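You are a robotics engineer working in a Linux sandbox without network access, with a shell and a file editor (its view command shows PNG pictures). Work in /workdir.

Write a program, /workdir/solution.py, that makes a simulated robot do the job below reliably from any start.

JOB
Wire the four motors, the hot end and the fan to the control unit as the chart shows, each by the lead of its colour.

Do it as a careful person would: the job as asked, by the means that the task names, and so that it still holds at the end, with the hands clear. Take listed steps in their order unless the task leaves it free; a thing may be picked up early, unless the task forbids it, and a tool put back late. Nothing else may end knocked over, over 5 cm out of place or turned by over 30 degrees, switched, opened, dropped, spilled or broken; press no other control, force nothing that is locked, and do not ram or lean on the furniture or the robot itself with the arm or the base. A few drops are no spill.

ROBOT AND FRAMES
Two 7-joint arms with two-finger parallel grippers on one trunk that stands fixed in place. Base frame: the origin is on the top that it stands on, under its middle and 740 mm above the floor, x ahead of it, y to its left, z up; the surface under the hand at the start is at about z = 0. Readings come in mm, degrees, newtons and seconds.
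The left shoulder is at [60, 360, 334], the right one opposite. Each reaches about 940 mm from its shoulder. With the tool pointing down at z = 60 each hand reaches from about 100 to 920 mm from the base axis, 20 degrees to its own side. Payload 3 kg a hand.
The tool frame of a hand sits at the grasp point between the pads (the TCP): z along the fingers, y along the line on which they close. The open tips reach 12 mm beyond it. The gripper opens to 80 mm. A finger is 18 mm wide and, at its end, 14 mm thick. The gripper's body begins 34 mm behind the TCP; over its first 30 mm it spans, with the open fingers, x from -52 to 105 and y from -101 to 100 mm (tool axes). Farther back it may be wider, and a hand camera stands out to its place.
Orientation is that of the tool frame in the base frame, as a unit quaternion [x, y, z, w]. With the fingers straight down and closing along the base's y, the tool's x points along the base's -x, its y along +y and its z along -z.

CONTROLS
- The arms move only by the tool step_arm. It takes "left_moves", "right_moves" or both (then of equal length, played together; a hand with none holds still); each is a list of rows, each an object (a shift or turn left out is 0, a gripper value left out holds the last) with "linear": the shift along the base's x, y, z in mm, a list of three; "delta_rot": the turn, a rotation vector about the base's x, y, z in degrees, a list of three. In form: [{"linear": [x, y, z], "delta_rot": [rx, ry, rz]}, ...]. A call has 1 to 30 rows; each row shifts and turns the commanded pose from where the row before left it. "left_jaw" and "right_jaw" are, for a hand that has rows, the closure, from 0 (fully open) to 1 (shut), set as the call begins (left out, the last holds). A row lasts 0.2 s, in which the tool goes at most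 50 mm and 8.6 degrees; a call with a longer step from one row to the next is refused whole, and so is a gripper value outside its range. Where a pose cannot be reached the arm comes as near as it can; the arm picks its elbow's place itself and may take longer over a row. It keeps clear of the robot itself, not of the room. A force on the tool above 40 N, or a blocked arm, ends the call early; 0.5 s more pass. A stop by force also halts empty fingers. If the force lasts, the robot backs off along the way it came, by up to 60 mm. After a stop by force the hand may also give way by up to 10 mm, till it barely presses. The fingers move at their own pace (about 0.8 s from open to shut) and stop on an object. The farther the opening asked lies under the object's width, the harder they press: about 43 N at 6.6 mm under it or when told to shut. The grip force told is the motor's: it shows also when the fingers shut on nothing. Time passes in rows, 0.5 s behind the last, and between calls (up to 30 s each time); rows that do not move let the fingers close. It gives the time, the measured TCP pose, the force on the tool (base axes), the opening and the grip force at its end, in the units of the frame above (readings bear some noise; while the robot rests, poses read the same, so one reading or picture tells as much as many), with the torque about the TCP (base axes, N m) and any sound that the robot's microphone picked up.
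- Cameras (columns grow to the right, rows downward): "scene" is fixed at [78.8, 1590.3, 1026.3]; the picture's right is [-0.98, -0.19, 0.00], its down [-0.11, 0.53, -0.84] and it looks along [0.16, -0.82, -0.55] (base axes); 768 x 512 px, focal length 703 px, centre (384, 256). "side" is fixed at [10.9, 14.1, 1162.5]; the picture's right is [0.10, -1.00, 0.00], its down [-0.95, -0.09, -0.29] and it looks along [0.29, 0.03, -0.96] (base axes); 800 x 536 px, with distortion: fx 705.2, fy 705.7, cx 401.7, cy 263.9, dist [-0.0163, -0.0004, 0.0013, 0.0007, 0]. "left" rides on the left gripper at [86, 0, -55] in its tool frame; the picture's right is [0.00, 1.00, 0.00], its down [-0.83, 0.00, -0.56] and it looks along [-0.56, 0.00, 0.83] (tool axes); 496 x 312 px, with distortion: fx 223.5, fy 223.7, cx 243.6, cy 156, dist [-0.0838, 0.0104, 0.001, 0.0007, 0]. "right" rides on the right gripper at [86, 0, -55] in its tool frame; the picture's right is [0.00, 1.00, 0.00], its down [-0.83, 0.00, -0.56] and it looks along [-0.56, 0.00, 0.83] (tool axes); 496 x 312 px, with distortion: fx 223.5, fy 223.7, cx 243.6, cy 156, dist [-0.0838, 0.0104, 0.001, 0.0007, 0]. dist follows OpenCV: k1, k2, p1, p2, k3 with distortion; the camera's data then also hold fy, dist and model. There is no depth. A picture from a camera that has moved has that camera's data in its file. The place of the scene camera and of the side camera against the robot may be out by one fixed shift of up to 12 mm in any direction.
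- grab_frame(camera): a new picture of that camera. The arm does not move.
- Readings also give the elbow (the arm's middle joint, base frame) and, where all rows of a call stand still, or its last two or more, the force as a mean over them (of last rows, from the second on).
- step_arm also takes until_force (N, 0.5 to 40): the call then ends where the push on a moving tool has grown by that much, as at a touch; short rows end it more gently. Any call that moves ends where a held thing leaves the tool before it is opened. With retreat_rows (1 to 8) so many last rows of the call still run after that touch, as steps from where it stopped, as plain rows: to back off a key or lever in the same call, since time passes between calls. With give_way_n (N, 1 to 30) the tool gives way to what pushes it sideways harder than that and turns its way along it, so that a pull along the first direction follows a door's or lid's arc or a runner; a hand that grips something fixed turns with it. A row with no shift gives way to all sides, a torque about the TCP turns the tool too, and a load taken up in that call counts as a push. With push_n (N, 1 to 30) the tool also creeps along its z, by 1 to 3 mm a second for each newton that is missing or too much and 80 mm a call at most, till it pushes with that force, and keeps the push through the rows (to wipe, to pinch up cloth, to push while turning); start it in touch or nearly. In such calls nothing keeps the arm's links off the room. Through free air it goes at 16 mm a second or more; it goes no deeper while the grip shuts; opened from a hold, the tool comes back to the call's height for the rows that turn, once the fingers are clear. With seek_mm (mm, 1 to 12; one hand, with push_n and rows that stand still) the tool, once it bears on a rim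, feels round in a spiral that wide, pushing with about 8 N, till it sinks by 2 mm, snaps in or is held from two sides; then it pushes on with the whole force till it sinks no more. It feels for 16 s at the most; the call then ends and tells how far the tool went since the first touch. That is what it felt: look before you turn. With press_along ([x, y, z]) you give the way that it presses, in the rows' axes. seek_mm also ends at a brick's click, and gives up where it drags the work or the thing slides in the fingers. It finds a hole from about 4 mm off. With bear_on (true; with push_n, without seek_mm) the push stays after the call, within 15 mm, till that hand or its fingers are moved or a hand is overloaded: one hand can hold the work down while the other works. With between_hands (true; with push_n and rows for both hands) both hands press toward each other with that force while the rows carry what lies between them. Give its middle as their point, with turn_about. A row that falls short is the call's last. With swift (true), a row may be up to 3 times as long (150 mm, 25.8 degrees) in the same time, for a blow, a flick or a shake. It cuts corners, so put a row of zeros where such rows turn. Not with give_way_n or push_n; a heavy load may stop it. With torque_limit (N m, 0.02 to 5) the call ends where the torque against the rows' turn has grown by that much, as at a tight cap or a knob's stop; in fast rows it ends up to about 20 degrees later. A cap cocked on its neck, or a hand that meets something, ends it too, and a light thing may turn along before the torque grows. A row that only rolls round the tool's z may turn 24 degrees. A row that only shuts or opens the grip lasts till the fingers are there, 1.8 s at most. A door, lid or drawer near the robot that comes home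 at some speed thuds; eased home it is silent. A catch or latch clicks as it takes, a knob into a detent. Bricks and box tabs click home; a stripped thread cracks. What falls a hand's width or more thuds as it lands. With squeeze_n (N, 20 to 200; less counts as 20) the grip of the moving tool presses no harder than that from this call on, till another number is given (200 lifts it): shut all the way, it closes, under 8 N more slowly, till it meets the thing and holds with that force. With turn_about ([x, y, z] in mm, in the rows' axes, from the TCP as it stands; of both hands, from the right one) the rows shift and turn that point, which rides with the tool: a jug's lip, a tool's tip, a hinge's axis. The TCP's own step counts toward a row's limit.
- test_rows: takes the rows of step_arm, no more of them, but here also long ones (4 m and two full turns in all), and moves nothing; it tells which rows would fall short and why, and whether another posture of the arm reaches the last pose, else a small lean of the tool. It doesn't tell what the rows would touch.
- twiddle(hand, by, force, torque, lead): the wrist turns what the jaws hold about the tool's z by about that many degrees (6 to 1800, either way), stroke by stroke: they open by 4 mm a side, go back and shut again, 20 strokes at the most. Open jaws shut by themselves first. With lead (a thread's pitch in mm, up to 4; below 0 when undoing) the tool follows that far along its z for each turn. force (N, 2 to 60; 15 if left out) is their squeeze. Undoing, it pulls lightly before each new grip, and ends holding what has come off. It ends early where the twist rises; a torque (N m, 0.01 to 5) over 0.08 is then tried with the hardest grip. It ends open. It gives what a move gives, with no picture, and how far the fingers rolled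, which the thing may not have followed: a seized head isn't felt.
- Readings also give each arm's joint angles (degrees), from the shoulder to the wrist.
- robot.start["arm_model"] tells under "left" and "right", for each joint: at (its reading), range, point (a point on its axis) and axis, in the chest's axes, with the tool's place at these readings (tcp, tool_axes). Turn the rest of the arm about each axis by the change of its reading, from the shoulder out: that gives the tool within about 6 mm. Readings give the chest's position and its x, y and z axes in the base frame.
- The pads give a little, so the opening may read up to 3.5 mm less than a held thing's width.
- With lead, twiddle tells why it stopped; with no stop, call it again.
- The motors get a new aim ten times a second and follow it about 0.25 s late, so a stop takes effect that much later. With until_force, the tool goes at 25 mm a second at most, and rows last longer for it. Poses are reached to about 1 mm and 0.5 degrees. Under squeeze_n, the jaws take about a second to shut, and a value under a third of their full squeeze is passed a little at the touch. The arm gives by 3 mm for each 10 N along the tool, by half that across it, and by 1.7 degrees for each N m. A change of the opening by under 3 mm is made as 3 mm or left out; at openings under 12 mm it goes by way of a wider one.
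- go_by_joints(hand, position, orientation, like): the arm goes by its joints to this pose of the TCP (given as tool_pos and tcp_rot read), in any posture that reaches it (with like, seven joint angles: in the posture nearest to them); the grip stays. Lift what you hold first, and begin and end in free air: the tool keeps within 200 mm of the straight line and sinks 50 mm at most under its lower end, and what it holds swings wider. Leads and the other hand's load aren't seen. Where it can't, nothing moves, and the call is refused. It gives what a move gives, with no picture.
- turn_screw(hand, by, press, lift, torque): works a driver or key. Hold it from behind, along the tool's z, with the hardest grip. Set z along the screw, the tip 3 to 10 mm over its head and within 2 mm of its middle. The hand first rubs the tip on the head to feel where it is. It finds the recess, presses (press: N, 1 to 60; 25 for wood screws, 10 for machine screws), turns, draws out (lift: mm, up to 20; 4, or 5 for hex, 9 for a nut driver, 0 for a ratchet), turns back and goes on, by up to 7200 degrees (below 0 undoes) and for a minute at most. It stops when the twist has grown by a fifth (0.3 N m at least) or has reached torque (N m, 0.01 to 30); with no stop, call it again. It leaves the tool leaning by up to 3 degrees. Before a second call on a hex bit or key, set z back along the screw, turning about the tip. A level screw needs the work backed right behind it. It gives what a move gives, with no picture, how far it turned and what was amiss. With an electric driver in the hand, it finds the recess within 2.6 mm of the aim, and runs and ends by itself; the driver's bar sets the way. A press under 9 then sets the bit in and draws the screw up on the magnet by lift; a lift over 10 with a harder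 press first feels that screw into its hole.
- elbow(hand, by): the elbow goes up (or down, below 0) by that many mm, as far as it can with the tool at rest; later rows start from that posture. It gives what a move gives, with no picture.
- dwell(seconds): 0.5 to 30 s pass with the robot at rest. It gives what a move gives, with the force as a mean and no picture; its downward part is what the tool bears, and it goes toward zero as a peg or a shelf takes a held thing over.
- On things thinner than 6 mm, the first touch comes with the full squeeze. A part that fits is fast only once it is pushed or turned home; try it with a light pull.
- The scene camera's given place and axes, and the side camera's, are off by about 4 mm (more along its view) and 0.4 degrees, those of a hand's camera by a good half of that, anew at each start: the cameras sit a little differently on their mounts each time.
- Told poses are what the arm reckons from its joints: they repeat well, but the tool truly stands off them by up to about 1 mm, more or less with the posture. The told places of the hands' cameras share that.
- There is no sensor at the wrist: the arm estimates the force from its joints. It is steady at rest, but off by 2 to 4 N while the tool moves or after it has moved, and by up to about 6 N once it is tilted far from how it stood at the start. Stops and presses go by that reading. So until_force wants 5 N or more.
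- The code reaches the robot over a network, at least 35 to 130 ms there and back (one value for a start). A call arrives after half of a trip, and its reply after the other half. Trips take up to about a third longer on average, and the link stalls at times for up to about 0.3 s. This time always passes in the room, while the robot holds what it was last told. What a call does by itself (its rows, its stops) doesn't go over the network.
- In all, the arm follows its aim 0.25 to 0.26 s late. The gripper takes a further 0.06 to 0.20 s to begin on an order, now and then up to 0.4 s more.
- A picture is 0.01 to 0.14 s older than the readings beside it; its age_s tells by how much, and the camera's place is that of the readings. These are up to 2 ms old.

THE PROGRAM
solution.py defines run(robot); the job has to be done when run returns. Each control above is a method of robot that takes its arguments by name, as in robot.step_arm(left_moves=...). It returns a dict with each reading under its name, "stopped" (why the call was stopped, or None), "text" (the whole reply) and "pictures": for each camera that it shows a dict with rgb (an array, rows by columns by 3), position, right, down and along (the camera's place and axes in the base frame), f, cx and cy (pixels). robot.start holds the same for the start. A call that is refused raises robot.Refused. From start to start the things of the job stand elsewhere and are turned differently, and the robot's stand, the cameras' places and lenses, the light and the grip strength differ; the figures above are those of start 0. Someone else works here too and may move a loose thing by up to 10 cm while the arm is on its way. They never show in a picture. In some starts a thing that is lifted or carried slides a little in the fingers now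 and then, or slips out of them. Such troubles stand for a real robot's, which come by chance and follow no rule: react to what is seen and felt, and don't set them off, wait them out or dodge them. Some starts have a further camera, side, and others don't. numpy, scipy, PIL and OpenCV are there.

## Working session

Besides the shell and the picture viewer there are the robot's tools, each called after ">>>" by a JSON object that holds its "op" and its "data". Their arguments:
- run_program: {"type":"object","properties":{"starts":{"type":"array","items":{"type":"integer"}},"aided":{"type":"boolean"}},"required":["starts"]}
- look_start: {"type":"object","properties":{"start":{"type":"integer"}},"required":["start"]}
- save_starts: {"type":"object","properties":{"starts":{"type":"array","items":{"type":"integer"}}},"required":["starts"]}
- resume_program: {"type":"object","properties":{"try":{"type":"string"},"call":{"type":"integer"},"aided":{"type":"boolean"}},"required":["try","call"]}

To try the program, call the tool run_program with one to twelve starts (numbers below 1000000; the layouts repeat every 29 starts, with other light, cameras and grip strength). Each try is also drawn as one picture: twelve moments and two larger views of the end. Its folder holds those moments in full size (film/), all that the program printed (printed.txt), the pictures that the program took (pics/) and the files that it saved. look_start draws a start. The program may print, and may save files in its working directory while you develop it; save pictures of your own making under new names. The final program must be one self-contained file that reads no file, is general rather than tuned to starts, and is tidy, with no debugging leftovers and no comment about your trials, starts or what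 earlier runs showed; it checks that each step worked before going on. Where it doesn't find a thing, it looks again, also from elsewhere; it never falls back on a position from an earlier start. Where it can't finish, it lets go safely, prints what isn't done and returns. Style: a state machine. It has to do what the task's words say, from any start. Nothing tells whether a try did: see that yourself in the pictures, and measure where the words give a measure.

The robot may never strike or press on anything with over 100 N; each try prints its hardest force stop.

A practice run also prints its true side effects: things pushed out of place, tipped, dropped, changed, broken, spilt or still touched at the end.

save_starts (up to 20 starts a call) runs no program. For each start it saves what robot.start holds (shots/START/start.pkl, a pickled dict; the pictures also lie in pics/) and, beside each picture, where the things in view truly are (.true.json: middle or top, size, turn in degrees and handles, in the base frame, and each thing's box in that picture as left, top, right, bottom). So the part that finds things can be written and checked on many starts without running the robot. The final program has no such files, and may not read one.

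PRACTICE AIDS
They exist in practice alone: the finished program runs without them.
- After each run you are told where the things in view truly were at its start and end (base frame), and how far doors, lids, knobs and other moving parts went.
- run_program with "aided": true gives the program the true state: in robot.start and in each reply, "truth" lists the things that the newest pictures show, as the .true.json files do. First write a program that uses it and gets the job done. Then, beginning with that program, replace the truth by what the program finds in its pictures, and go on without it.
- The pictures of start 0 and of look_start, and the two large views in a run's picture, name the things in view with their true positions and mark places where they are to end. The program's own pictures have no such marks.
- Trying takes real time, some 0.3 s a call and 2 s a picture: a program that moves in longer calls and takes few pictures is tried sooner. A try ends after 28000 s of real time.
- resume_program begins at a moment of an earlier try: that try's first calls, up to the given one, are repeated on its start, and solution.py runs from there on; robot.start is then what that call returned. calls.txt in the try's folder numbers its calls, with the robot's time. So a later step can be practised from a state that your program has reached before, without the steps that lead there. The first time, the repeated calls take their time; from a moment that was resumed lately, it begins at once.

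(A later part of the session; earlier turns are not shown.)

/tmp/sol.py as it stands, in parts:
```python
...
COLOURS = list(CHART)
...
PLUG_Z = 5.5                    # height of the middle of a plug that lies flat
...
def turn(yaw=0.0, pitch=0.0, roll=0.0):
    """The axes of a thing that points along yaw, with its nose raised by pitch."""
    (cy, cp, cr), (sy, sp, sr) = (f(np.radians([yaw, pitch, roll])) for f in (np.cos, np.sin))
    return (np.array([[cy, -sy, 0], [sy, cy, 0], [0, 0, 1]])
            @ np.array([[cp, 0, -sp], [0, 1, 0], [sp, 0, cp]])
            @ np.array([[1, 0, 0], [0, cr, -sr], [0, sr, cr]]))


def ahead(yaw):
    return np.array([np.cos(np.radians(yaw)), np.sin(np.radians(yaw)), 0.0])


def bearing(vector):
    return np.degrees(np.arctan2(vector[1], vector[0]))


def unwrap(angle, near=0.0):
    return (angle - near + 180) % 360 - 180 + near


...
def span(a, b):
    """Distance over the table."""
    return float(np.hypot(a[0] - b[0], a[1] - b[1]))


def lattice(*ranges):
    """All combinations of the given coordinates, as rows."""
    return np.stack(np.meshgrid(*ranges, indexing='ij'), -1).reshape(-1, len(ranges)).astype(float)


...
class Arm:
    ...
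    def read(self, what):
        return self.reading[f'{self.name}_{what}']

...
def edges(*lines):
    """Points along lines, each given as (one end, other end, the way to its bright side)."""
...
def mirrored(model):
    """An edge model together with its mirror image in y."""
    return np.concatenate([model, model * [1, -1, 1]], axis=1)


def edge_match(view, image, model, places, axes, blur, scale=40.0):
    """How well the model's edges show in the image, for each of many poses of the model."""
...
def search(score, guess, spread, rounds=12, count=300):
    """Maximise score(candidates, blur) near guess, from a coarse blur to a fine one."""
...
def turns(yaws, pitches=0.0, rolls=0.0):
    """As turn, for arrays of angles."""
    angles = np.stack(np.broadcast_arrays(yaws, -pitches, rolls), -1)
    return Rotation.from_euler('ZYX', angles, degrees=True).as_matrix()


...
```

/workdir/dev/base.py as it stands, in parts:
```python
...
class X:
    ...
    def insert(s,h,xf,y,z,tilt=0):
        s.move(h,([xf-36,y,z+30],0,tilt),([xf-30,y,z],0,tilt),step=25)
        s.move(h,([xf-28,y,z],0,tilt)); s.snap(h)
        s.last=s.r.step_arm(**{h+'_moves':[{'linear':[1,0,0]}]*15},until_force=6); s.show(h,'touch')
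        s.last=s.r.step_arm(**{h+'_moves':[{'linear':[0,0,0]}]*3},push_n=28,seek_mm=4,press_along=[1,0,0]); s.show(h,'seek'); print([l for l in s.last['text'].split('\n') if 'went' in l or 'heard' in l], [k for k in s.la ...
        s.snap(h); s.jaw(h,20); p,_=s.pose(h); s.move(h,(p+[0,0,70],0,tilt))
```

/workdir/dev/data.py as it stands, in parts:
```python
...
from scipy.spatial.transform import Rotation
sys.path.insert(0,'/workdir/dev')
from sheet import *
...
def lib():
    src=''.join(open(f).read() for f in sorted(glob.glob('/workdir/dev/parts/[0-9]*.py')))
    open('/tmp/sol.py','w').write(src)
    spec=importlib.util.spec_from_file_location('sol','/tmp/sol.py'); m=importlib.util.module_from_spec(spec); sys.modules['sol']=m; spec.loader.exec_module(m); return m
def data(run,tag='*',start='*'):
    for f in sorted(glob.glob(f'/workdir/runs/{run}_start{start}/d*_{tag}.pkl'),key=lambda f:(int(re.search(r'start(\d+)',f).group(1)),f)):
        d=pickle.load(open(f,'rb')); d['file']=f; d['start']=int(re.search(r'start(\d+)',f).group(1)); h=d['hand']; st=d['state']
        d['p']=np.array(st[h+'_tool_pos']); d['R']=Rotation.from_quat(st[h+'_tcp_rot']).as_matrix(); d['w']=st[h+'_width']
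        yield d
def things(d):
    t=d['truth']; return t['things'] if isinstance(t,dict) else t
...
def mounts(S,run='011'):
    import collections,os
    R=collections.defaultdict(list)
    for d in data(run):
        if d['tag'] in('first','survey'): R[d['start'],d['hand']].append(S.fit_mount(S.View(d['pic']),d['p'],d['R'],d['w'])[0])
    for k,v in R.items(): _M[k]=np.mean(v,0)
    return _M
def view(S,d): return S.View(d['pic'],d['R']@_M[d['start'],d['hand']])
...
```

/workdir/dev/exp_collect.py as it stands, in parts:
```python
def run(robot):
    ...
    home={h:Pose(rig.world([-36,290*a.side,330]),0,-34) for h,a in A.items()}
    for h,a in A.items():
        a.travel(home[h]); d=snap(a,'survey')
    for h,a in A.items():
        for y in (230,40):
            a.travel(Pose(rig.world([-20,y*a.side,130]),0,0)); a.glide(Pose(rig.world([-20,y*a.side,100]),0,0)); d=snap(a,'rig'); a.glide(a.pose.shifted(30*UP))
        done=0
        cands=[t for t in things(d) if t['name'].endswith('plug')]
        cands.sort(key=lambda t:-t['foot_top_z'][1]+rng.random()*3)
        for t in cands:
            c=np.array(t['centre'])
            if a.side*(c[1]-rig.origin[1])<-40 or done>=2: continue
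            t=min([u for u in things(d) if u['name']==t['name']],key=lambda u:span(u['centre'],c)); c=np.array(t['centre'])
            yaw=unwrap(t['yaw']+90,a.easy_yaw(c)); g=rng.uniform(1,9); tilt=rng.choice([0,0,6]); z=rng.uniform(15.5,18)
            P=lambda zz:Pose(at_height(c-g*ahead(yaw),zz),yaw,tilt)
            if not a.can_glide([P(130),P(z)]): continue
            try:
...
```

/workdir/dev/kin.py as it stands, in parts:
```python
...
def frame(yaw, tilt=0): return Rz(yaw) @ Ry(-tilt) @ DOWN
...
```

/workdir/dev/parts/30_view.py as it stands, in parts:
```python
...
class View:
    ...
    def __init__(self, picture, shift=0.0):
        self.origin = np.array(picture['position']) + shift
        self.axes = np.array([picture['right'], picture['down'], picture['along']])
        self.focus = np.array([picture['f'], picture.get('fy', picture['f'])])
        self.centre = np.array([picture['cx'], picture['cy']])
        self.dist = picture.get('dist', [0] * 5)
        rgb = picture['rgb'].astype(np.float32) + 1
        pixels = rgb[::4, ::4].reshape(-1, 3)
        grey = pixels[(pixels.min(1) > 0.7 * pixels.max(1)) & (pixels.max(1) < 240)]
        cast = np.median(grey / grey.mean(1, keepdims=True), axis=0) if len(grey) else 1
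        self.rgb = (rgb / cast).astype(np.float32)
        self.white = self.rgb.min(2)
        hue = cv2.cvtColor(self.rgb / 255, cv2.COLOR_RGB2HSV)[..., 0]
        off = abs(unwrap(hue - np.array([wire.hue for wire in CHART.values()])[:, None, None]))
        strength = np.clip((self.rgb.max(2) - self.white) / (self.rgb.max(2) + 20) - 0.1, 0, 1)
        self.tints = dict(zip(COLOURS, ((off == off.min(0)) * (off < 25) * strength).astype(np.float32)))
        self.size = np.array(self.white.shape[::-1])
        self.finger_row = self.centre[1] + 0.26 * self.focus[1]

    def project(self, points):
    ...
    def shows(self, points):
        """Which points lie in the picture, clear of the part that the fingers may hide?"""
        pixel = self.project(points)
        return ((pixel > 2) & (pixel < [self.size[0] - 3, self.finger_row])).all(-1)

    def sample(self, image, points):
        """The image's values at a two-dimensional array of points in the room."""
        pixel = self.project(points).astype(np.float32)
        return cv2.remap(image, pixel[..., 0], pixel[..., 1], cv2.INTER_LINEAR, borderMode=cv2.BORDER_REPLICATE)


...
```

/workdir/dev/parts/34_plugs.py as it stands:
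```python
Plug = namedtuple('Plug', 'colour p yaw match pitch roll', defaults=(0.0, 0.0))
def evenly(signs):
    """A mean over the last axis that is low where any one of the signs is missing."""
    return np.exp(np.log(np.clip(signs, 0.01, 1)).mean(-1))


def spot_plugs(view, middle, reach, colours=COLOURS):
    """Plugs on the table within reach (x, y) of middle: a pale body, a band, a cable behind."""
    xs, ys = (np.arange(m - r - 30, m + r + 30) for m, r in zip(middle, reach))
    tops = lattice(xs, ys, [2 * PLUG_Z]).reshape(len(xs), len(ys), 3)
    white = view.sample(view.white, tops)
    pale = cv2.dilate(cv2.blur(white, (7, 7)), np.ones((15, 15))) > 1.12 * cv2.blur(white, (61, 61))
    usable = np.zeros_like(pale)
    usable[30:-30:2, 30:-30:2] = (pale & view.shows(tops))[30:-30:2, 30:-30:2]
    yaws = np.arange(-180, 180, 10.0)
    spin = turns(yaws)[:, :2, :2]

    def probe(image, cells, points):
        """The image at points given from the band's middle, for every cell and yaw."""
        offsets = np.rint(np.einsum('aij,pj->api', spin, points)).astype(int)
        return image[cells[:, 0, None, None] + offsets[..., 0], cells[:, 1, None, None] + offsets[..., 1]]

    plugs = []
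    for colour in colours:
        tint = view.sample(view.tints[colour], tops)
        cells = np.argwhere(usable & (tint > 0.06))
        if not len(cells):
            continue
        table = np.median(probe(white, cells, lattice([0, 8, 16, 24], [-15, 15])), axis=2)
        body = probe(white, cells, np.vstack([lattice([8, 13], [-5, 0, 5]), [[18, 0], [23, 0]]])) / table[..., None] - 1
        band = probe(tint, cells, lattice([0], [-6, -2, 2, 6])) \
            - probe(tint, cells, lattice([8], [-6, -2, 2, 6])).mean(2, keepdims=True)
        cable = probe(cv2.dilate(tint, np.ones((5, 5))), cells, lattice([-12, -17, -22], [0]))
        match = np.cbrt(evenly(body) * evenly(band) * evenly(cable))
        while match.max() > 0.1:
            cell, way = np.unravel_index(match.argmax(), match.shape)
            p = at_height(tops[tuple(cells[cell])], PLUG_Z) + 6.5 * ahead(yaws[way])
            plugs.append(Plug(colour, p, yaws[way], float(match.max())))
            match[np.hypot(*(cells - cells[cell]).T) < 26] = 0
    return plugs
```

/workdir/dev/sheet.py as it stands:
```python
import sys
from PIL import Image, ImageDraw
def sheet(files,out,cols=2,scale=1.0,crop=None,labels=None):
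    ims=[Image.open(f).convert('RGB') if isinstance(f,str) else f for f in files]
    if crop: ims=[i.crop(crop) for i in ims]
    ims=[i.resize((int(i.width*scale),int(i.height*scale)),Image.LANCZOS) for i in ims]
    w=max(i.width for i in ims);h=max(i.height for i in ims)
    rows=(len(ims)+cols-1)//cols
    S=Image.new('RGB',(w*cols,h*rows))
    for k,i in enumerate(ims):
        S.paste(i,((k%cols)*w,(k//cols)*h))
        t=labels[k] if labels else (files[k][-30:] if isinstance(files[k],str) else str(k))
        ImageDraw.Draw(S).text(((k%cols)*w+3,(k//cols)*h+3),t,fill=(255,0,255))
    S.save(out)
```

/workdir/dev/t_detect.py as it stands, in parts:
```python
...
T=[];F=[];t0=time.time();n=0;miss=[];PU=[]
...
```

View /workdir/view/a.png

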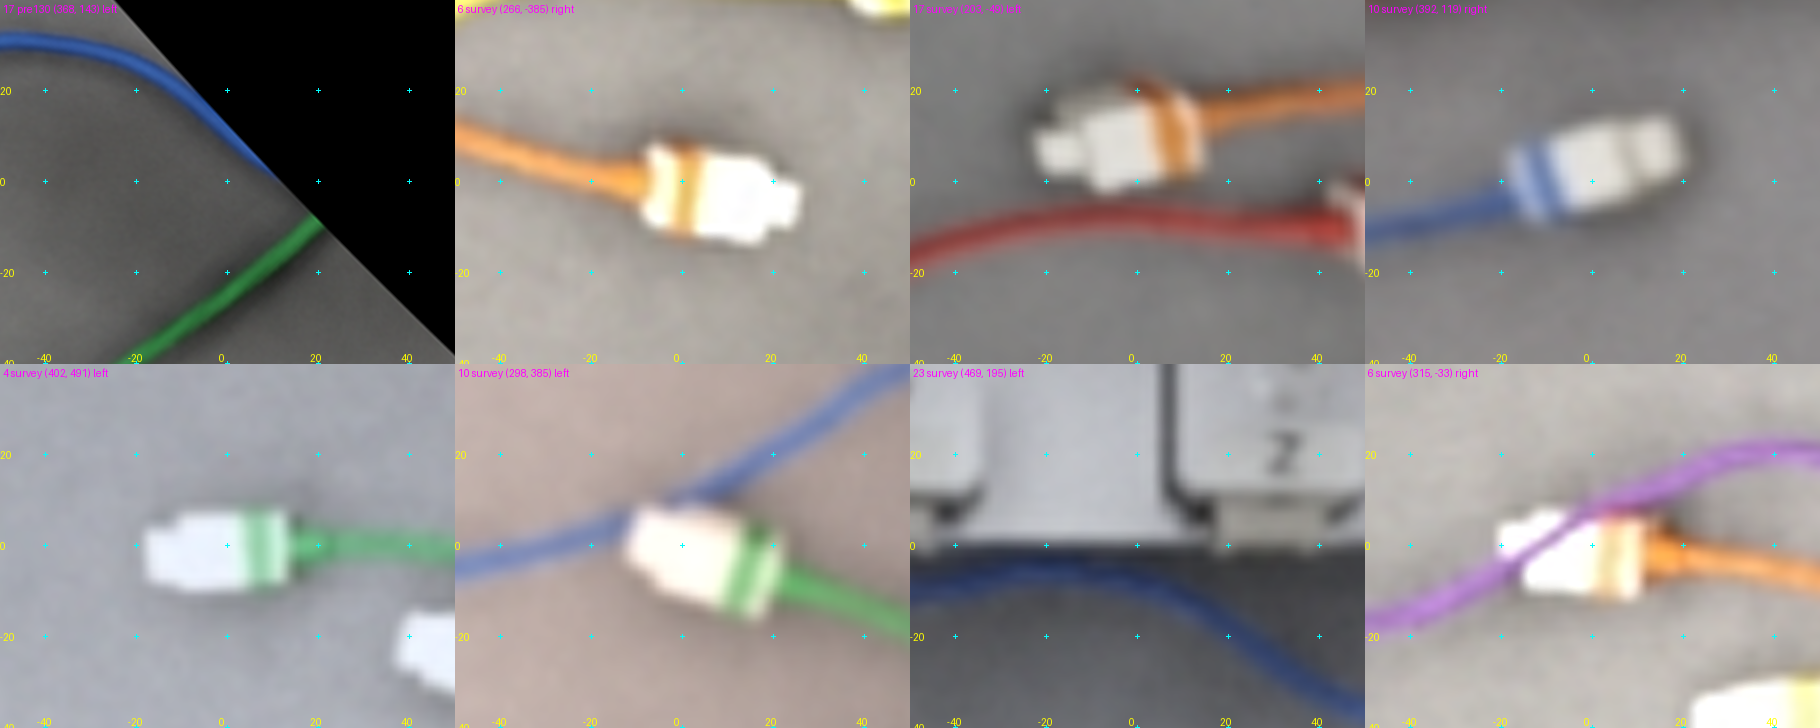

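```bash
cd /workdir; python3 - <<'EOF'
p='dev/parts/30_view.py'; s=open(p).read()
s=s.replace("""        self.tints = dict(zip(COLOURS, ((off == off.min(0)) * (off < 25) * strength).astype(np.float32)))
""","""        self.tints = dict(zip(COLOURS, ((off == off.min(0)) * (off < 25) * strength).astype(np.float32)))
        # Glare shifts the hue of a plug's band, so bands are matched more loosely than cables.
        self.bands = dict(zip(COLOURS, ((off < 38) * strength).astype(np.float32)))
""")
open(p,'w').write(s)
p='dev/parts/34_plugs.py'; s=open(p).read()
a=s.index("    pale = cv2.dilate"); b=s.index("    yaws = np.arange")
s=s[:a]+"""    shown = view.shows(tops)
    pale = cv2.dilate(cv2.blur(white, (7, 7)), np.ones((15, 15))) > 1.12 * cv2.blur(white, (61, 61))
    usable = np.zeros_like(pale)
    usable[30:-30:2, 30:-30:2] = (pale & ndimage.minimum_filter(shown, 21))[30:-30:2, 30:-30:2]
"""+s[b:]
a=s.index("        tint = view.sample"); b=s.index("        while match.max()")
s=s[:a]+"""        stripe = view.sample(view.bands[colour], tops)
        tint = cv2.dilate(view.sample(view.tints[colour], tops), np.ones((5, 5)))
        cells = np.argwhere(usable & (stripe > 0.06))
        if not len(cells):
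            continue
        table = np.median(probe(white, cells, lattice([0, 8, 16, 24], [-15, 15])), axis=2, keepdims=True)
        body = evenly(probe(white, cells, np.vstack([lattice([8, 13], [-5, 0, 5]), [[18, 0], [23, 0]]])) / table - 1)
        band = evenly(probe(stripe, cells, lattice([0], [-6, -2, 2, 6]))
                      - probe(stripe, cells, lattice([8], [-6, -2, 2, 6])).mean(2, keepdims=True))
        cable = evenly(probe(tint, cells, lattice([-12, -17, -22], [0])))
        runs_on = probe(tint, cells, np.array([22 * ahead(a)[:2] for a in range(-110, 111, 20)])).max(2)
        match = np.cbrt(body * band * cable) * (1 - 0.5 * np.minimum(runs_on / cable, 1))
"""+s[b:]
s+='''
# A plug's edges in its own frame, as seen from behind and above: the pale body's and the band's.
BODY_EDGES = mirrored(edges(
    ([-10, 0.8, 5.5], [-10, 7, 5.5], [-1, 0, 0]), ([-3, 0.8, 5.5], [-3, 7, 5.5], [1, 0, 0]),
    ([-3.01, 0.8, 5.5], [-3.01, 7, 5.5], [1, 0, 0]), ([-1, 8, 5.5], [11, 8, 5.5], [0, -1, 0]),
    ([-12, 8, -4.5], [-12, 8, 4.5], [0, -1, 0]), ([-12, 4.5, -5.5], [-12, 7.5, -5.5], [0, 0, 1]),
    ([20, 0.8, 2.5], [20, 3.5, 2.5], [-1, 0, 0])))
BAND_EDGES = mirrored(edges(
    ([-10, 0.8, 5.5], [-10, 7, 5.5], [1, 0, 0]), ([-3, 0.8, 5.5], [-3, 7, 5.5], [-1, 0, 0]),
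    ([-9, 8, 5.5], [-4, 8, 5.5], [0, -1, 0]), ([-19, 3.1, 0], [-13, 3.1, 0], [0, -1, 0])))


def plug_match(view, colour, places, axes, blur):
    return (0.6 * edge_match(view, view.white, BODY_EDGES, places, axes, blur)
            + 0.4 * edge_match(view, view.bands[colour], BAND_EDGES, places, axes, blur, scale=0.15))


def fit_plug(views, plug):
    """Refine a plug's pose from views taken behind and above it."""
    def score(poses, blur):
        axes = turns(*poses[:, 3:].T)
        lean = np.square(poses[:, 4:] / 60).sum(1) + np.square((poses[:, 2] - PLUG_Z) / 50)
        return np.mean([plug_match(view, plug.colour, poses[:, :3], axes, blur) for view in views], 0) - lean

    found, match = search(score, [*plug.p, plug.yaw, 0, 0], [2.5, 2.5, 1.5, 6, 4, 4], rounds=16)
    return Plug(plug.colour, found[:3], found[3], match, *found[4:])

'''
open(p,'w').write(s)
EOF
python3 dev/t_detect.py
cat > dev/t_fit.py <<'EOF'
import sys,time; sys.path.insert(0,'dev')
from data import *; import cv2
S=lib(); M=mounts(S); E=[]; ims=[]
D=list(data('011'))
def draw(v,p,sc=4,r=60):
    c=v.project(p.p).astype(int); im=cv2.resize(np.clip(v.rgb,0,255).astype(np.uint8),None,fx=sc,fy=sc,interpolation=cv2.INTER_CUBIC)
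    for m,col in((S.BODY_EDGES,(255,0,255)),):
        for q in v.project(p.p+m[0]@S.turn(p.yaw,p.pitch,p.roll).T): cv2.circle(im,tuple(((q+0.5)*sc).astype(int).tolist()),1,col,-1)
    return Image.fromarray(im).crop(((c[0]-r*0.7)*sc,(c[1]-r*0.7)*sc,(c[0]+r*0.7)*sc,(c[1]+r*0.7)*sc))
if __name__=='__main__':
  for i,d in enumerate(D):
    if d['tag']!='pre130': continue
    t=d['extra']; col=t['name'].split()[0]; v1=view(S,d); v2=view(S,D[i+1])
    t=min([u for u in things(d) if u['name']==t['name']],key=lambda u:S.span(u['centre'],t['centre']))
    P=[p for p in S.spot_plugs(v1,t['centre'][:2],(30,30),[col])]
    if not P: print('none',d['file']); continue
    t0=time.time(); a=S.fit_plug([v1],P[0]); b=S.fit_plug([v1,v2],a)
    e=[np.r_[S.turn(p.yaw).T@(p.p-t['centre'])+[0,0,0.5],S.unwrap(p.yaw-t['yaw']-90),p.pitch,p.roll,p.match] for p in (a,b)]
    print(d['start'],d['hand'],col,round(P[0].match,2),e[0],e[1],t['tilt'],t['foot_top_z']); E.append(e); ims.append(draw(v2,b))
  E=np.array(E); print(E.mean(0),E.std(0),time.time()-t0); sheet(ims[:18],'view/a.png',cols=6)
EOF
python3 dev/t_fit.py
```

```text
0.16171108212387353
214
[[  0.19   3.27  -6.27   2.    10.     1.   392.22 118.78]
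 [  0.23  -3.17   2.    -4.     4.     1.   402.   490.83]
 [  0.24  -0.84   2.31   1.     9.     1.   352.87 568.78]
 [  0.25   1.7    0.    -4.     6.     1.   278.   -74.3 ]
 [  0.25  -0.25  -0.    -1.    27.     1.   372.   573.75]
 [  0.26   1.15   0.88   2.    10.     1.   333.78 520.78]
 [  0.26   2.91  -4.    -3.    20.     1.   392.    43.09]
 [  0.27   1.15   0.88   2.    10.     1.   281.78 472.78]
 [  0.27  -1.03   2.     3.     6.     1.   434.   512.97]
 [  0.28   1.27  -0.71  -8.    10.     1.   166.75  33.26]
 [  0.28  -1.58   3.46  -4.    22.     1.   342.87 515.84]
 [  0.28   0.76   1.    -1.    20.     1.   300.75 391.16]]
[ 0.01 -0.05 -0.54] [2.15 1.87 4.3 ] [ 9.3   6.27 13.  ]
[]
[(0.23, 1, 'pre130', 'red', array([ 408.4, -613.1])), (0.22, 6, 'pre130', 'yellow', array([312.83, -46.4 ])), (0.22, 6, 'pre130', 'yellow', array([312.41, -92.92])), (0.22, 17, 'pre130', 'red', array([229.3 , -96.47])), (0.21, 1, 'pre130', 'orange', array([ 230.25, -148.23])), (0.21, 3, 'pre130', 'orange', array([334.65,  53.27])), (0.2, 9, 'survey', 'red', array([410.87,  81.3 ])), (0.2, 17, 'survey', 'red', array([205.25, -49.32])), (0.2, 9, 'pre130', 'red', array([ 416.83, -284.2 ])), (0.2, 20, 'pre130', 'orange', array([369.13, 532.9 ])), (0.2, 23, 'pre130', 'red', array([262.77, -39.4 ])), (0.2, 27, 'pre130', 'red', array([223.28,  38.31])), (0.19, 9, 'survey', 'red', array([ 415.13, -285.5 ])), (0.19, 9, 'pre130', 'orange', array([203.68,  71.99])), (0.19, 17, 'pre130', 'red', array([210.15, -49.97]))] 202
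[]
[0.23, 0.25, 0.28, 0.29, 0.3, 0.3, 0.3, 0.31, 0.31, 0.31, 0.31, 0.31, 0.33, 0.34, 0.34, 0.34, 0.34, 0.34, 0.35, 0.35, 0.35, 0.35, 0.35, 0.36, 0.36, 0.36, 0.37, 0.39, 0.4, 0.4, 0.4, 0.4, 0.41, 0.41, 0.44, 0.46]
1 left yellow 0.58 [ 1.86  0.4  -0.69  0.05 -2.19  0.02  0.63] [ 1.77  0.65 -0.68  0.36 -2.66  0.2   0.63] 90 [0.0, 11.0]
1 left red 0.65 [-0.05 -1.25 -0.59 -0.64 -1.85  0.33  0.7 ] [-0.07 -1.13 -0.7  -0.45 -2.06  0.34  0.67] 90 [0.0, 11.0]
1 right orange 0.75 [ 0.53 -0.14 -1.3  -0.12 -2.86 -0.61  0.75] [-0.09 -0.26  0.05 -0.15 -2.99  0.12  0.74] 90 [0.0, 11.0]
3 left red 0.65 [-1.01  0.56 -0.68  0.34 -2.87  0.18  0.71] [-0.36  0.88 -1.88  0.58 -2.58  0.26  0.68] 90 [0.0, 11.0]
3 left green 0.54 [-0.8   1.08 -2.06  0.3  -2.73  0.12  0.68] [-1.03  1.13 -1.65 -0.1  -2.76 -0.01  0.67] 90 [0.0, 11.0]
3 right orange 0.51 [-0.68 -0.72 -1.25 -0.57 -2.59 -0.22  0.59] [-1.05 -0.62 -0.6  -0.66 -2.91 -0.28  0.62] 90 [0.0, 11.0]
4 left blue 0.59 [-2.92 -1.58 -1.17 -0.26 -2.37 -0.32  0.65] [-4.14 -1.18  1.35 -0.34 -3.2   0.02  0.65] 90 [0.0, 11.0]
4 left green 0.46 [-4.19 -1.05 -0.43 -0.67 -2.43  0.68  0.62] [-4.85 -1.05  0.95 -0.5  -3.12  0.21  0.63] 90 [0.0, 11.0]
4 right yellow 0.6 [-0.36  0.77 -0.57 -0.22 -2.72 -0.52  0.64] [ 0.66  0.93 -2.51 -0.04 -1.77 -0.21  0.65] 90 [0.0, 11.0]
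6 left green 0.47 [ 0.23  0.51 -0.86  0.04 -2.2   0.75  0.62] [ 0.35  0.57 -1.19 -0.1  -2.53  0.    0.63] 90 [0.0, 11.0]
6 left red 0.61 [ 0.49 -1.02 -1.23  0.5  -2.36  0.2   0.7 ] [ 0.31 -1.3  -0.97  0.08 -2.87  0.1   0.7 ] 90 [0.0, 11.0]
6 right yellow 0.35 [-1.74  0.4   1.48  1.18 -2.51 -1.24  0.48] [-0.86  0.52 -0.29  0.69 -2.76 -0.37  0.56] 90 [0.0, 11.0]
6 right orange 0.37 [-0.4   0.41 -0.54 -0.03 -1.02 -0.41  0.56] [-0.52  0.39 -0.1  -0.08 -0.35 -0.79  0.58] 92 [0.0, 12.0]
9 left blue 0.54 [-0.06  0.61 -2.72 -1.71 -1.23  0.68  0.66] [-1.27  0.74 -0.35 -1.06 -1.99  1.68  0.66] 91 [3.0, 16.0]
9 left green 0.46 [-1.13  0.56 -0.8  -0.33 -2.32 -0.47  0.61] [-1.46  0.95 -0.26  0.03 -3.03  0.01  0.61] 90 [0.0, 11.0]
9 right red 0.61 [-0.17  0.54 -1.29 -0.67 -1.68  0.03  0.67] [-0.38  0.58 -0.77 -0.45 -2.84 -0.06  0.68] 90 [0.0, 11.0]
9 right orange 0.69 [-0.06 -0.18 -0.89 -0.22 -2.24 -0.06  0.71] [-0.11 -0.27 -0.66 -0.21 -2.92 -0.55  0.71] 90 [0.0, 11.0]
17 left green 0.49 [ 1.06 -0.18 -1.43  0.02 -3.57  0.11  0.62] [ 0.18  0.21 -0.07 -0.11 -4.59  0.14  0.62] 88 [0.0, 12.0]
17 left orange 0.64 [ 0.72  1.07 -1.19 -0.32 -2.32 -0.16  0.63] [ 0.24  1.12 -0.21 -0.61 -1.95 -0.31  0.64] 90 [0.0, 11.0]
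17 right orange 0.63 [ 0.2  -0.08 -1.07  0.9  -2.09  0.13  0.61] [ 0.59 -0.18 -1.97  1.16 -1.98  0.01  0.61] 90 [0.0, 11.0]
20 left blue 0.56 [-0.24 -0.39 -1.56  1.   -2.51 -0.04  0.7 ] [-1.   -0.37 -0.18  0.81 -2.82  0.06  0.68] 90 [0.0, 11.0]
20 left red 0.58 [ 1.28  0.29 -0.8   0.48 -2.28  0.34  0.67] [ 1.22  0.   -0.82  0.12 -2.56 -0.08  0.66] 90 [0.0, 11.0]
20 right orange 0.51 [-0.56  0.01 -0.2   0.13 -2.49 -0.28  0.53] [-0.45  0.4  -0.55  0.22 -2.57  0.12  0.56] 90 [0.0, 11.0]
20 right yellow 0.53 [ 0.85 -0.24 -0.69 -0.13 -1.6   0.23  0.55] [ 0.9   0.13 -1.01  0.37 -2.2   0.29  0.58] 90 [0.0, 11.0]
22 left green 0.46 [-1.08 -0.87 -1.92 -0.3  -1.89 -0.68  0.65] [-1.91 -0.74 -0.26  0.03 -3.32 -0.35  0.65] 90 [0.0, 11.0]
22 left red 0.58 [-0.7   0.29 -2.09  0.02 -2.77 -0.03  0.71] [-1.56  0.35 -0.13 -0.21 -3.14 -0.26  0.7 ] 90 [0.0, 11.0]
23 left green 0.52 [-2.39 -0.34 -1.53  0.35 -2.83 -0.65  0.63] [-2.38 -0.09 -1.62  0.51 -3.   -0.01  0.62] 90 [0.0, 11.0]
23 left orange 0.58 [ 0.26 -2.21 -0.52 -0.24 -3.29  0.17  0.6 ] [ 0.8  -1.99 -1.53  0.05 -2.63  0.07  0.61] 90 [0.0, 11.0]
23 right orange 0.55 [ 0.39 -1.4   0.03 -0.5  -2.25  0.23  0.61] [ 0.6  -1.19 -0.52 -0.26 -2.24  0.51  0.64] 90 [0.0, 11.0]
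27 left green 0.46 [ 0.22 -2.74 -1.62  0.51 -3.31 -0.35  0.59] [-0.41 -2.63 -0.23  0.59 -3.38 -0.51  0.58] 90 [0.0, 11.0]
27 right orange 0.55 [-0.62 -0.68  0.55 -0.8  -3.01  0.37  0.59] [-0.02 -0.65 -0.49 -0.23 -1.86  0.39  0.63] 90 [0.0, 11.0]
28 left orange 0.59 [-1.74  0.17 -1.96  0.69 -2.95 -0.21  0.64] [-2.36  0.03 -0.97 -0.12 -2.65 -0.34  0.66] 90 [0.0, 11.0]
28 right yellow 0.73 [-1.33 -1.19 -0.3   0.89 -2.24 -0.05  0.67] [-1.69 -0.76  0.4   0.66 -3.05  0.11  0.64] 90 [0.0, 11.0]
[[-0.43 -0.26 -0.97 -0.01 -2.41 -0.05  0.64]
 [-0.62 -0.15 -0.62  0.02 -2.64  0.02  0.64]] [[1.21 0.91 0.79 0.59 0.55 0.42 0.06]
 [1.4  0.9  0.78 0.47 0.68 0.41 0.04]] 0.19516491889953613
```

View /workdir/view/a.png

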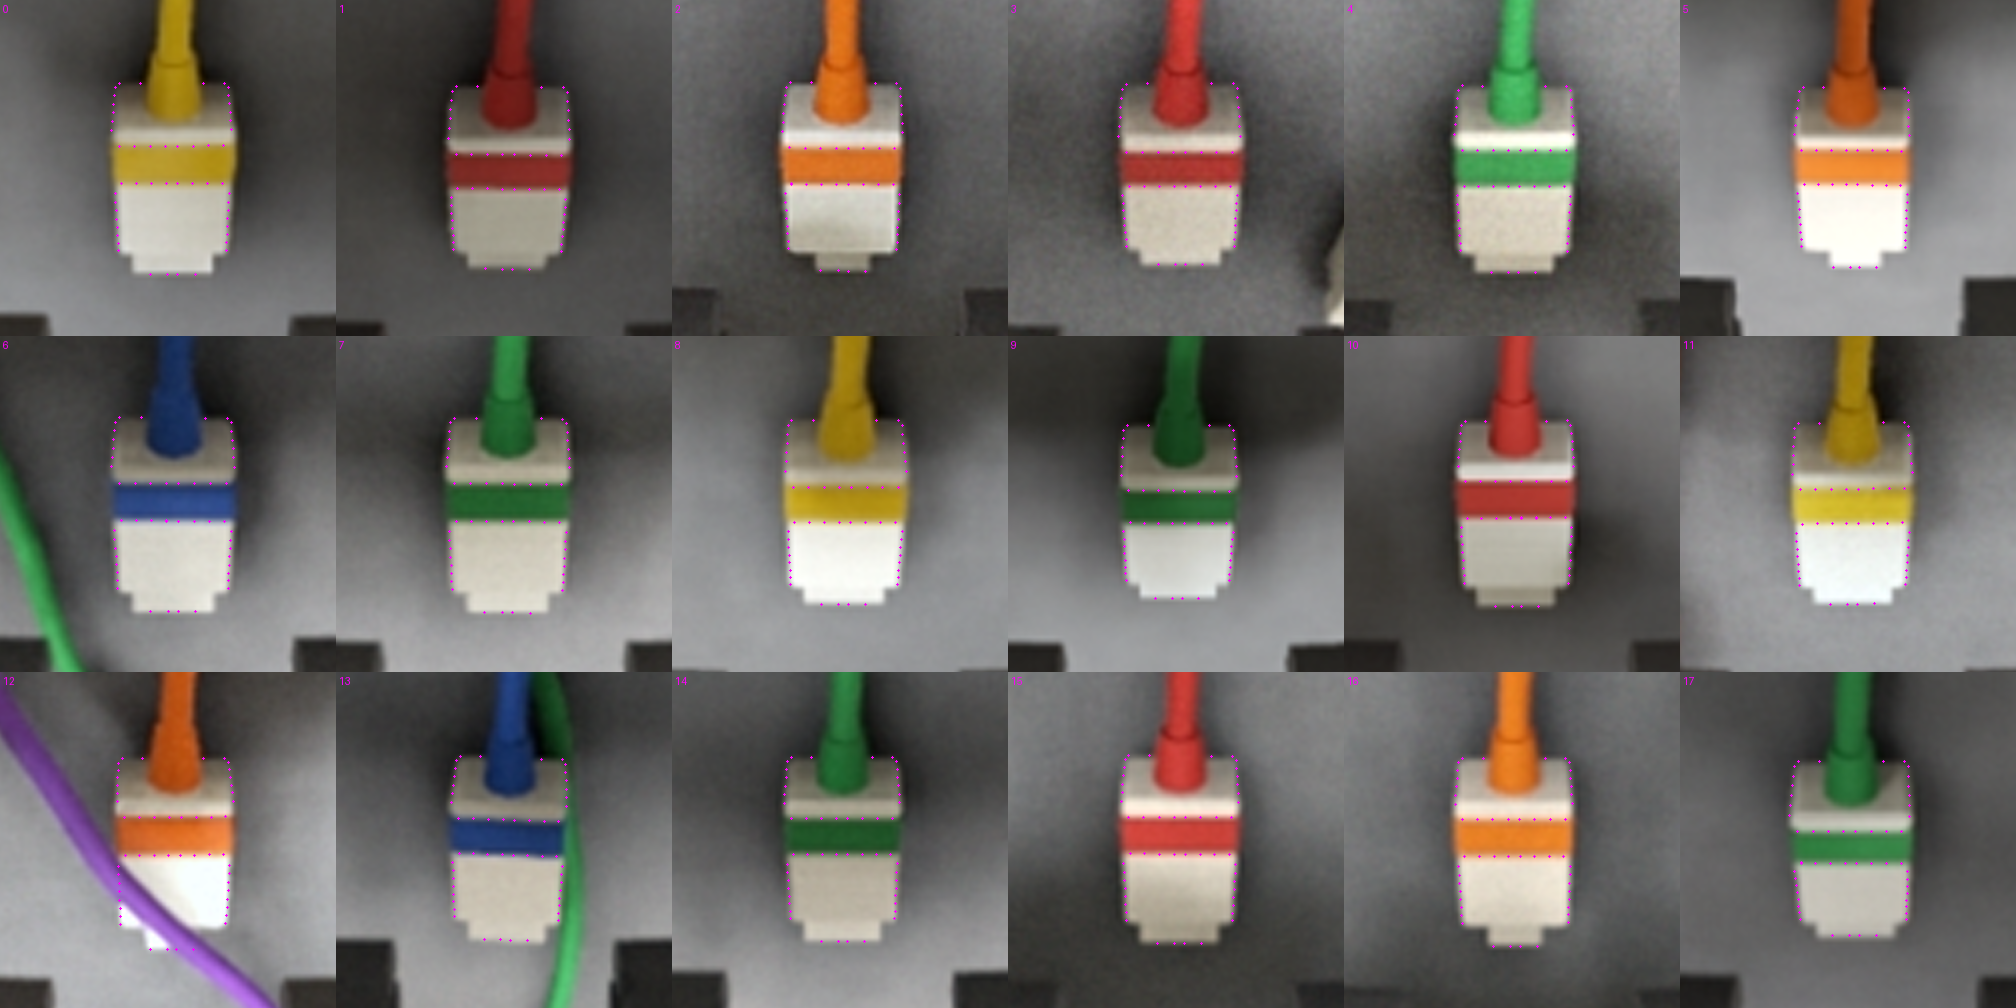

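```bash
cd /workdir; cat > /tmp/t.py <<'EOF'
import sys,time; sys.path.insert(0,'/workdir/dev')
from data import *; import cv2
S=lib(); M=mounts(S); D=list(data('011')); import collections
out=collections.defaultdict(list)
for i,d in enumerate(D):
    if d['tag']!='pre130' or d['extra']['foot_top_z'][1]>11: continue
    t=d['extra']; col=t['name'].split()[0]; v1=view(S,d)
    P=S.spot_plugs(v1,t['centre'][:2],(30,30),[col]); 
    for k in (0,1,2):
        v=view(S,D[i+k]); p=P[0]
        if k==2: p=p._replace(p=last.p)
        def score(q,blur): return S.plug_match(v,col,np.c_[q[:,:2],np.full(len(q),5.5)],S.turns(q[:,2]),blur)
        q,m=S.search(score,[*p.p[:2],p.yaw],[2.5,2.5,5]); last=p._replace(p=np.array([*q[:2],5.5])); R=S.turn(q[2]); res=[]
        for a,b,w,img in (([-12,4.5,-5.5],[-12,6.5,-5.5],[1,0,0],v.white),([-10,-6,5.5],[-10,6,5.5],[-1,0,0],v.white),([-3,-6,5.5],[-3,6,5.5],[1,0,0],v.white),([20,-3,2.5],[20,3,2.5],[-1,0,0],v.white),([-10,-6,5.5],[-10,6,5.5],[1,0,0],v.bands[col]*255),([-3,-6,5.5],[-3,6,5.5],[-1,0,0],v.bands[col]*255),([0,8,5.5],[10,8,5.5],[0,-1,0],v.white),([0,-8,5.5],[10,-8,5.5],[0,1,0],v.white),([-12,8,-3],[-12,8,4],[0,-1,0],v.white),([-12,-8,-3],[-12,-8,4],[0,1,0],v.white)):
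            mod=S.edges((a,b,w)); s=np.arange(-2,2,0.05); ax=R@np.abs(w)
            sc=S.edge_match(v,img,mod,last.p+s[:,None]*ax,np.tile(R,(len(s),1,1)),0.9,400); res.append(s[sc.argmax()])
        out[k].append(res)
for k in out: print(k,np.median(out[k],0),np.std(out[k],0))
EOF
python3 /tmp/t.py
```

```text
0 [ 0.05  0.3  -0.2  -1.12  0.4  -0.35  0.05 -0.1   0.1  -0.25] [0.7  0.24 0.23 0.26 0.35 0.28 0.17 0.16 0.19 0.23]
1 [ 0.2   0.35 -0.05 -1.72  0.55 -0.12 -0.05  0.05  0.1   0.  ] [0.32 0.19 0.22 0.34 0.23 0.28 0.12 0.1  0.13 0.13]
2 [ 0.23  0.15 -0.1  -1.77  0.38 -0.22 -0.27  0.33 -0.15  0.15] [0.35 0.21 0.22 0.29 0.22 0.29 0.23 0.24 0.18 0.17]
```

```bash
cd /workdir; python3 - <<'EOF'
p='dev/parts/34_plugs.py'; s=open(p).read()
a=s.index("BODY_EDGES ="); b=s.index("def plug_match")
s=s[:a]+"""BODY_EDGES = mirrored(edges(
    ([-9.7, 0.8, 5.5], [-9.7, 7, 5.5], [-1, 0, 0]), ([-3.1, 0.8, 5.5], [-3.1, 7, 5.5], [1, 0, 0]),
    ([-1, 8, 5.5], [11, 8, 5.5], [0, -1, 0]), ([-12, 8, -4.5], [-12, 8, 4.5], [0, -1, 0]),
    ([-12, 4, -5.3], [-12, 7.1, -5.3], [0, 0, 1]), ([-12, 4.5, -5.3], [-12, 6.5, -5.3], [0, 0, 1]),
    ([19.1, 0.4, 1.8], [19.1, 3.5, 1.8], [-1, 0, 0]), ([19.1, 1, 1.8], [19.1, 3, 1.8], [-1, 0, 0])))
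BAND_EDGES = mirrored(edges(
    ([-9.5, 0.8, 5.5], [-9.5, 7, 5.5], [1, 0, 0]), ([-3.2, 0.8, 5.5], [-3.2, 7, 5.5], [-1, 0, 0]),
    ([-9, 8.1, 5.5], [-4, 8.1, 5.5], [0, -1, 0]), ([-19, 3.1, 0], [-13, 3.1, 0], [0, -1, 0])))


"""+s[b:]
s=s.replace("* (1 - 0.5 * np.minimum(runs_on / cable, 1))","* (cable > 0.04) * (1 - 0.5 * np.minimum(runs_on / cable, 1))")
s=s.replace("""            match[np.hypot(*(cells - cells[cell]).T) < 26] = 0
    return plugs
""","""            match[np.hypot(*(cells - cells[cell]).T) < 26] = 0
    return distinct(plugs)
""")
s=s.replace("def spot_plugs(",'''def distinct(plugs):
    """The best of these sightings first, without repeats of the same plug."""
    kept = []
    for plug in sorted(plugs, key=lambda plug: -plug.match):
        if all(span(plug.p, other.p) > (28 if plug.colour == other.colour else 12) for other in kept):
            kept.append(plug)
    return kept


def spot_plugs(''')
s+='''
def fit_held(view, colour, tcp, frame, offset, pitch):
    """A held plug's pose in the hand's upright frame (x ahead, z up), from a guess of it."""
    def score(poses, blur):
        lean = np.square(poses[:, 1] / 12) + np.square(poses[:, 3] / 40) + np.square((poses[:, 4] - pitch) / 80)
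        return plug_match(view, colour, tcp + poses[:, :3] @ frame.T, frame @ turns(poses[:, 3], poses[:, 4]), blur) - lean

    found, match = search(score, [*offset, 0, pitch], [3, 0.7, 2.5, 1.5, 7], rounds=18, count=400)
    return Plug(colour, found[:3], found[3], match, found[4])

'''
open(p,'w').write(s)
EOF
python3 dev/t_detect.py | tail -4; python3 dev/t_fit.py | tail -3
cat > dev/t_held.py <<'EOF'
import sys,time; sys.path.insert(0,'dev')
from t_fit import *
E=[];ims=[]
for i,d in enumerate(D):
    if d['tag']!='grasp': continue
    t=d['extra']; col=t['name'].split()[0]; o=[]
    F=d['R']*[-1,1,-1]; tilt=np.degrees(np.arcsin(F[2,0]))
    for e in (d,D[i+1]):
        F=e['R']*[-1,1,-1]; v=view(S,e); u=min([u for u in things(e) if u['name']==t['name']],key=lambda u:S.span(u['centre'],e['p']))
        tr=F.T@(np.array(u['centre'])-[0,0,0.5*(e is d)]-e['p'])
        p=S.fit_held(v,col,e['p'],F,[4,0,-11],-tilt); o.append(np.r_[p.p-tr,p.yaw,p.pitch+tilt,p.match]); o.append(p.p)
    W=F@S.turn(p.yaw,p.pitch)
    ims.append(draw(v,S.Plug(col,e['p']+F@p.p,S.bearing(W[:,0]),0,np.degrees(np.arcsin(W[2,0])))))
    print(d['start'],d['hand'][0],col[:3],o[0],o[2],o[3]-o[1],u['tilt']); E.append([o[0],o[2]])
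E=np.array(E); print(E.mean(0),E.std(0)); sheet(ims[:24],'view/a.png',cols=6)
EOF
python3 dev/t_held.py
```

```text
[]
[(0.22, 6, 'pre130', 'yellow', array([312.83, -46.4 ])), (0.22, 6, 'pre130', 'yellow', array([312.41, -92.92])), (0.22, 17, 'pre130', 'red', array([229.3 , -96.47])), (0.17, 23, 'survey', 'yellow', array([ 292.37, -174.97])), (0.16, 6, 'survey', 'yellow', array([ 271.6 , -317.93])), (0.15, 17, 'pre130', 'red', array([ 229.2, -107.5])), (0.15, 17, 'pre130', 'orange', array([192.5 , -78.73])), (0.14, 10, 'survey', 'green', array([202.75, 123.04])), (0.14, 10, 'survey', 'green', array([200.75, 119.26])), (0.14, 6, 'pre130', 'yellow', array([ 309.81, -103.02])), (0.13, 6, 'survey', 'yellow', array([ 291.82, -203.82])), (0.13, 28, 'survey', 'orange', array([ 289.89, -376.26])), (0.12, 1, 'survey', 'yellow', array([ 344.22, -271.82])), (0.12, 4, 'survey', 'orange', array([ 226.87, -179.29])), (0.12, 4, 'survey', 'orange', array([ 228.87, -236.09]))] 25
[]
[0.23, 0.25, 0.28, 0.29, 0.3, 0.3, 0.3, 0.31, 0.31, 0.31, 0.31, 0.31, 0.33, 0.34, 0.34, 0.34, 0.34, 0.34, 0.35, 0.35, 0.35, 0.35, 0.35, 0.36, 0.36, 0.36, 0.37, 0.39, 0.4, 0.4, 0.4, 0.4, 0.41, 0.41, 0.44, 0.46]
[[-0.55 -0.27 -0.1  -0.05  0.13 -0.02  0.63]
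 [-0.54 -0.15 -0.28 -0.   -0.06  0.02  0.63]] [[1.31 0.9  0.7  0.72 0.8  0.56 0.06]
 [1.37 0.9  0.78 0.5  0.69 0.48 0.04]] 0.17719817161560059
1 l yel [ 2.11 -0.12 -0.22 -0.24  1.02  0.58] [ 3.69  0.37 -0.95 -0.27  1.58  0.47] [ 1.67  0.1  -0.51] 90
1 l red [ 1.64 -0.9  -0.85 -0.25  1.52  0.54] [ 2.05 -0.91 -1.21 -0.01  2.53  0.45] [-0.25  0.17  0.18] 90
1 r ora [ 3.38 -0.54 -1.88  0.21  0.92  0.66] [ 1.84 -0.89 -1.36  0.    0.85  0.67] [-0.73  0.36  0.53] 90
3 l red [ 0.96  1.17 -2.3  -0.07  0.94  0.58] [ 2.04  0.92 -2.64  0.21  1.61  0.52] [1.25 0.24 0.05] 90
3 l gre [ 2.07  1.72 -3.03 -0.39  0.86  0.55] [ 1.98  1.9  -2.54 -0.11  0.71  0.52] [-0.31  0.06  0.49] 90
3 r ora [-0.21 -0.69 -0.83 -0.51  0.73  0.67] [ 5.8  -1.21 -4.69 -0.4   1.94  0.56] [ 5.71 -0.32 -3.36] 90
4 l blu [-1.71 -1.58 -0.52  0.36  0.94  0.61] [ 1.55 -1.8  -2.58  0.59  2.24  0.51] [ 3.94 -0.02 -1.85] 90
4 l gre [-1.7  -0.56 -0.7  -0.19  1.45  0.52] [ 1.92 -1.04 -2.58  0.01  2.54  0.43] [ 3.31 -0.28 -2.1 ] 90
4 r yel [ 0.64  0.68 -1.01  0.33  0.9   0.66] [ 7.11  0.75 -5.02 -0.07  2.12  0.53] [ 6.62  0.28 -4.33] 90
6 l gre [ 1.84  0.27 -1.    0.11  1.89  0.59] [ 7.32  1.1  -3.07 -0.36  8.58  0.5 ] [ 5.57  0.23 -2.58] 90
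6 l red [ 0.75 -0.96 -0.21 -0.24  0.32  0.61] [ 0.03 -0.92 -1.08 -0.36 -1.3   0.6 ] [-0.2   0.12 -0.86] 89
6 r yel [-0.98  0.52  0.05  0.07  0.53  0.65] [ 4.71 -0.1  -4.01  0.03  1.56  0.55] [ 5.45  0.25 -4.12] 90
6 r ora [ 1.07  0.6  -1.11  1.42  0.35  0.62] [ 6.33  0.76 -4.48  1.87  2.01  0.55] [ 5.08 -0.22 -3.57] 90
9 l blu [ 0.81  0.74 -0.85 -1.14  2.05  0.58] [ 4.45  0.84 -2.88 -0.34  7.98  0.52] [ 3.49  0.45 -1.84] 91
9 l gre [ 1.8   1.05 -2.26  0.42  1.21  0.49] [ 7.77  0.85 -5.68  0.01  5.99  0.36] [ 6.08 -0.15 -3.52] 90
9 r red [ 2.59  0.58 -2.5  -0.22  0.87  0.62] [ 2.33  0.17 -2.4  -0.29  0.95  0.62] [-1.19  0.36  0.5 ] 90
9 r ora [ 0.92  0.52 -1.06 -0.02 -0.12  0.69] [ 0.24  0.42 -0.9   0.09 -0.43  0.7 ] [-0.48 -0.   -0.24] 90
17 l gre [ 1.67  0.79 -0.55  0.12 -0.86  0.49] [ 7.32  0.21 -4.23 -0.67 -0.07  0.45] [ 5.26 -0.24 -3.25] 88
17 l ora [ 1.74  1.06 -0.82 -0.18  1.09  0.6 ] [ 3.18  0.44 -2.58 -0.36  1.69  0.5 ] [ 2.28 -0.05 -1.56] 90
17 r ora [ 0.46  0.26 -0.74 -0.33  0.98  0.63] [ 4.92  0.29 -3.8   0.11  2.16  0.54] [ 4.51  0.21 -2.62] 90
20 l blu [ 2.03 -1.45 -1.89  0.26  0.5   0.55] [ 1.1  -0.52 -1.09 -0.09  2.44  0.54] [-0.56 -0.28  1.12] 90
20 l red [ 1.74  0.08 -0.65  0.26 -0.55  0.61] [ 8.05  0.1  -5.51 -0.12 -0.5   0.51] [ 6.45 -0.06 -4.55] 91
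20 r ora [-0.29  0.25 -0.14 -0.09  0.36  0.66] [ 6.14  0.44 -3.78 -0.5   1.07  0.54] [ 6.6  -0.09 -4.15] 90
20 r yel [ 0.36  0.52 -0.62  0.1   0.5   0.63] [ 8.28  0.4  -5.09 -0.24  2.06  0.54] [ 7.22  0.33 -4.05] 90
22 l gre [ 1.31 -0.52 -2.17 -0.05  0.42  0.58] [ 6.07 -1.29 -4.71  0.12  2.13  0.45] [ 4.37  0.15 -2.14] 90
22 l red [ 1.52  0.33 -2.09 -0.3   0.62  0.61] [ 0.57  0.36 -2.04 -0.65  0.57  0.59] [-0.43  0.31  0.35] 90
23 l gre [-0.39 -0.23 -2.25  0.31  0.15  0.55] [-1.38 -0.08 -2.11  0.33 -0.68  0.52] [-1.48 -0.2   0.3 ] 90
23 l ora [ 0.46 -2.82 -0.68  0.35  0.61  0.56] [-0.08 -2.66 -0.94  0.33  0.47  0.45] [-0.54 -0.09  0.16] 90
23 r ora [ 1.21 -1.24 -0.54  0.33  1.09  0.65] [ 6.8  -0.86 -4.09  0.34  2.61  0.56] [ 5.1  -0.04 -3.24] 90
27 l gre [ 1.02 -1.3  -1.15  0.6   1.14  0.47] [ 7.86 -1.91 -5.48  1.99  2.72  0.38] [ 7.6   0.41 -4.71] 90
27 r ora [ 1.3  -0.75 -1.41 -0.3   0.73  0.65] [ 6.44 -0.12 -4.71 -0.26  2.03  0.51] [ 5.58 -0.29 -3.51] 90
28 l ora [-0.77  0.18 -1.81 -0.1   0.8   0.66] [ 2.99 -0.1  -3.85  0.24  1.1   0.52] [ 3.01  0.06 -1.95] 90
28 r yel [ 1.61 -0.46 -1.3  -0.04  0.48  0.51] [ 0.55  0.35 -1.07  0.12  0.16  0.49] [-0.56 -0.03 -0.26] 90
[[ 0.94 -0.08 -1.19  0.02  0.74  0.6 ]
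 [ 3.94 -0.11 -3.12  0.04  1.86  0.52]] [[1.15 0.94 0.77 0.41 0.58 0.06]
 [2.85 0.97 1.53 0.56 2.09 0.07]]
```

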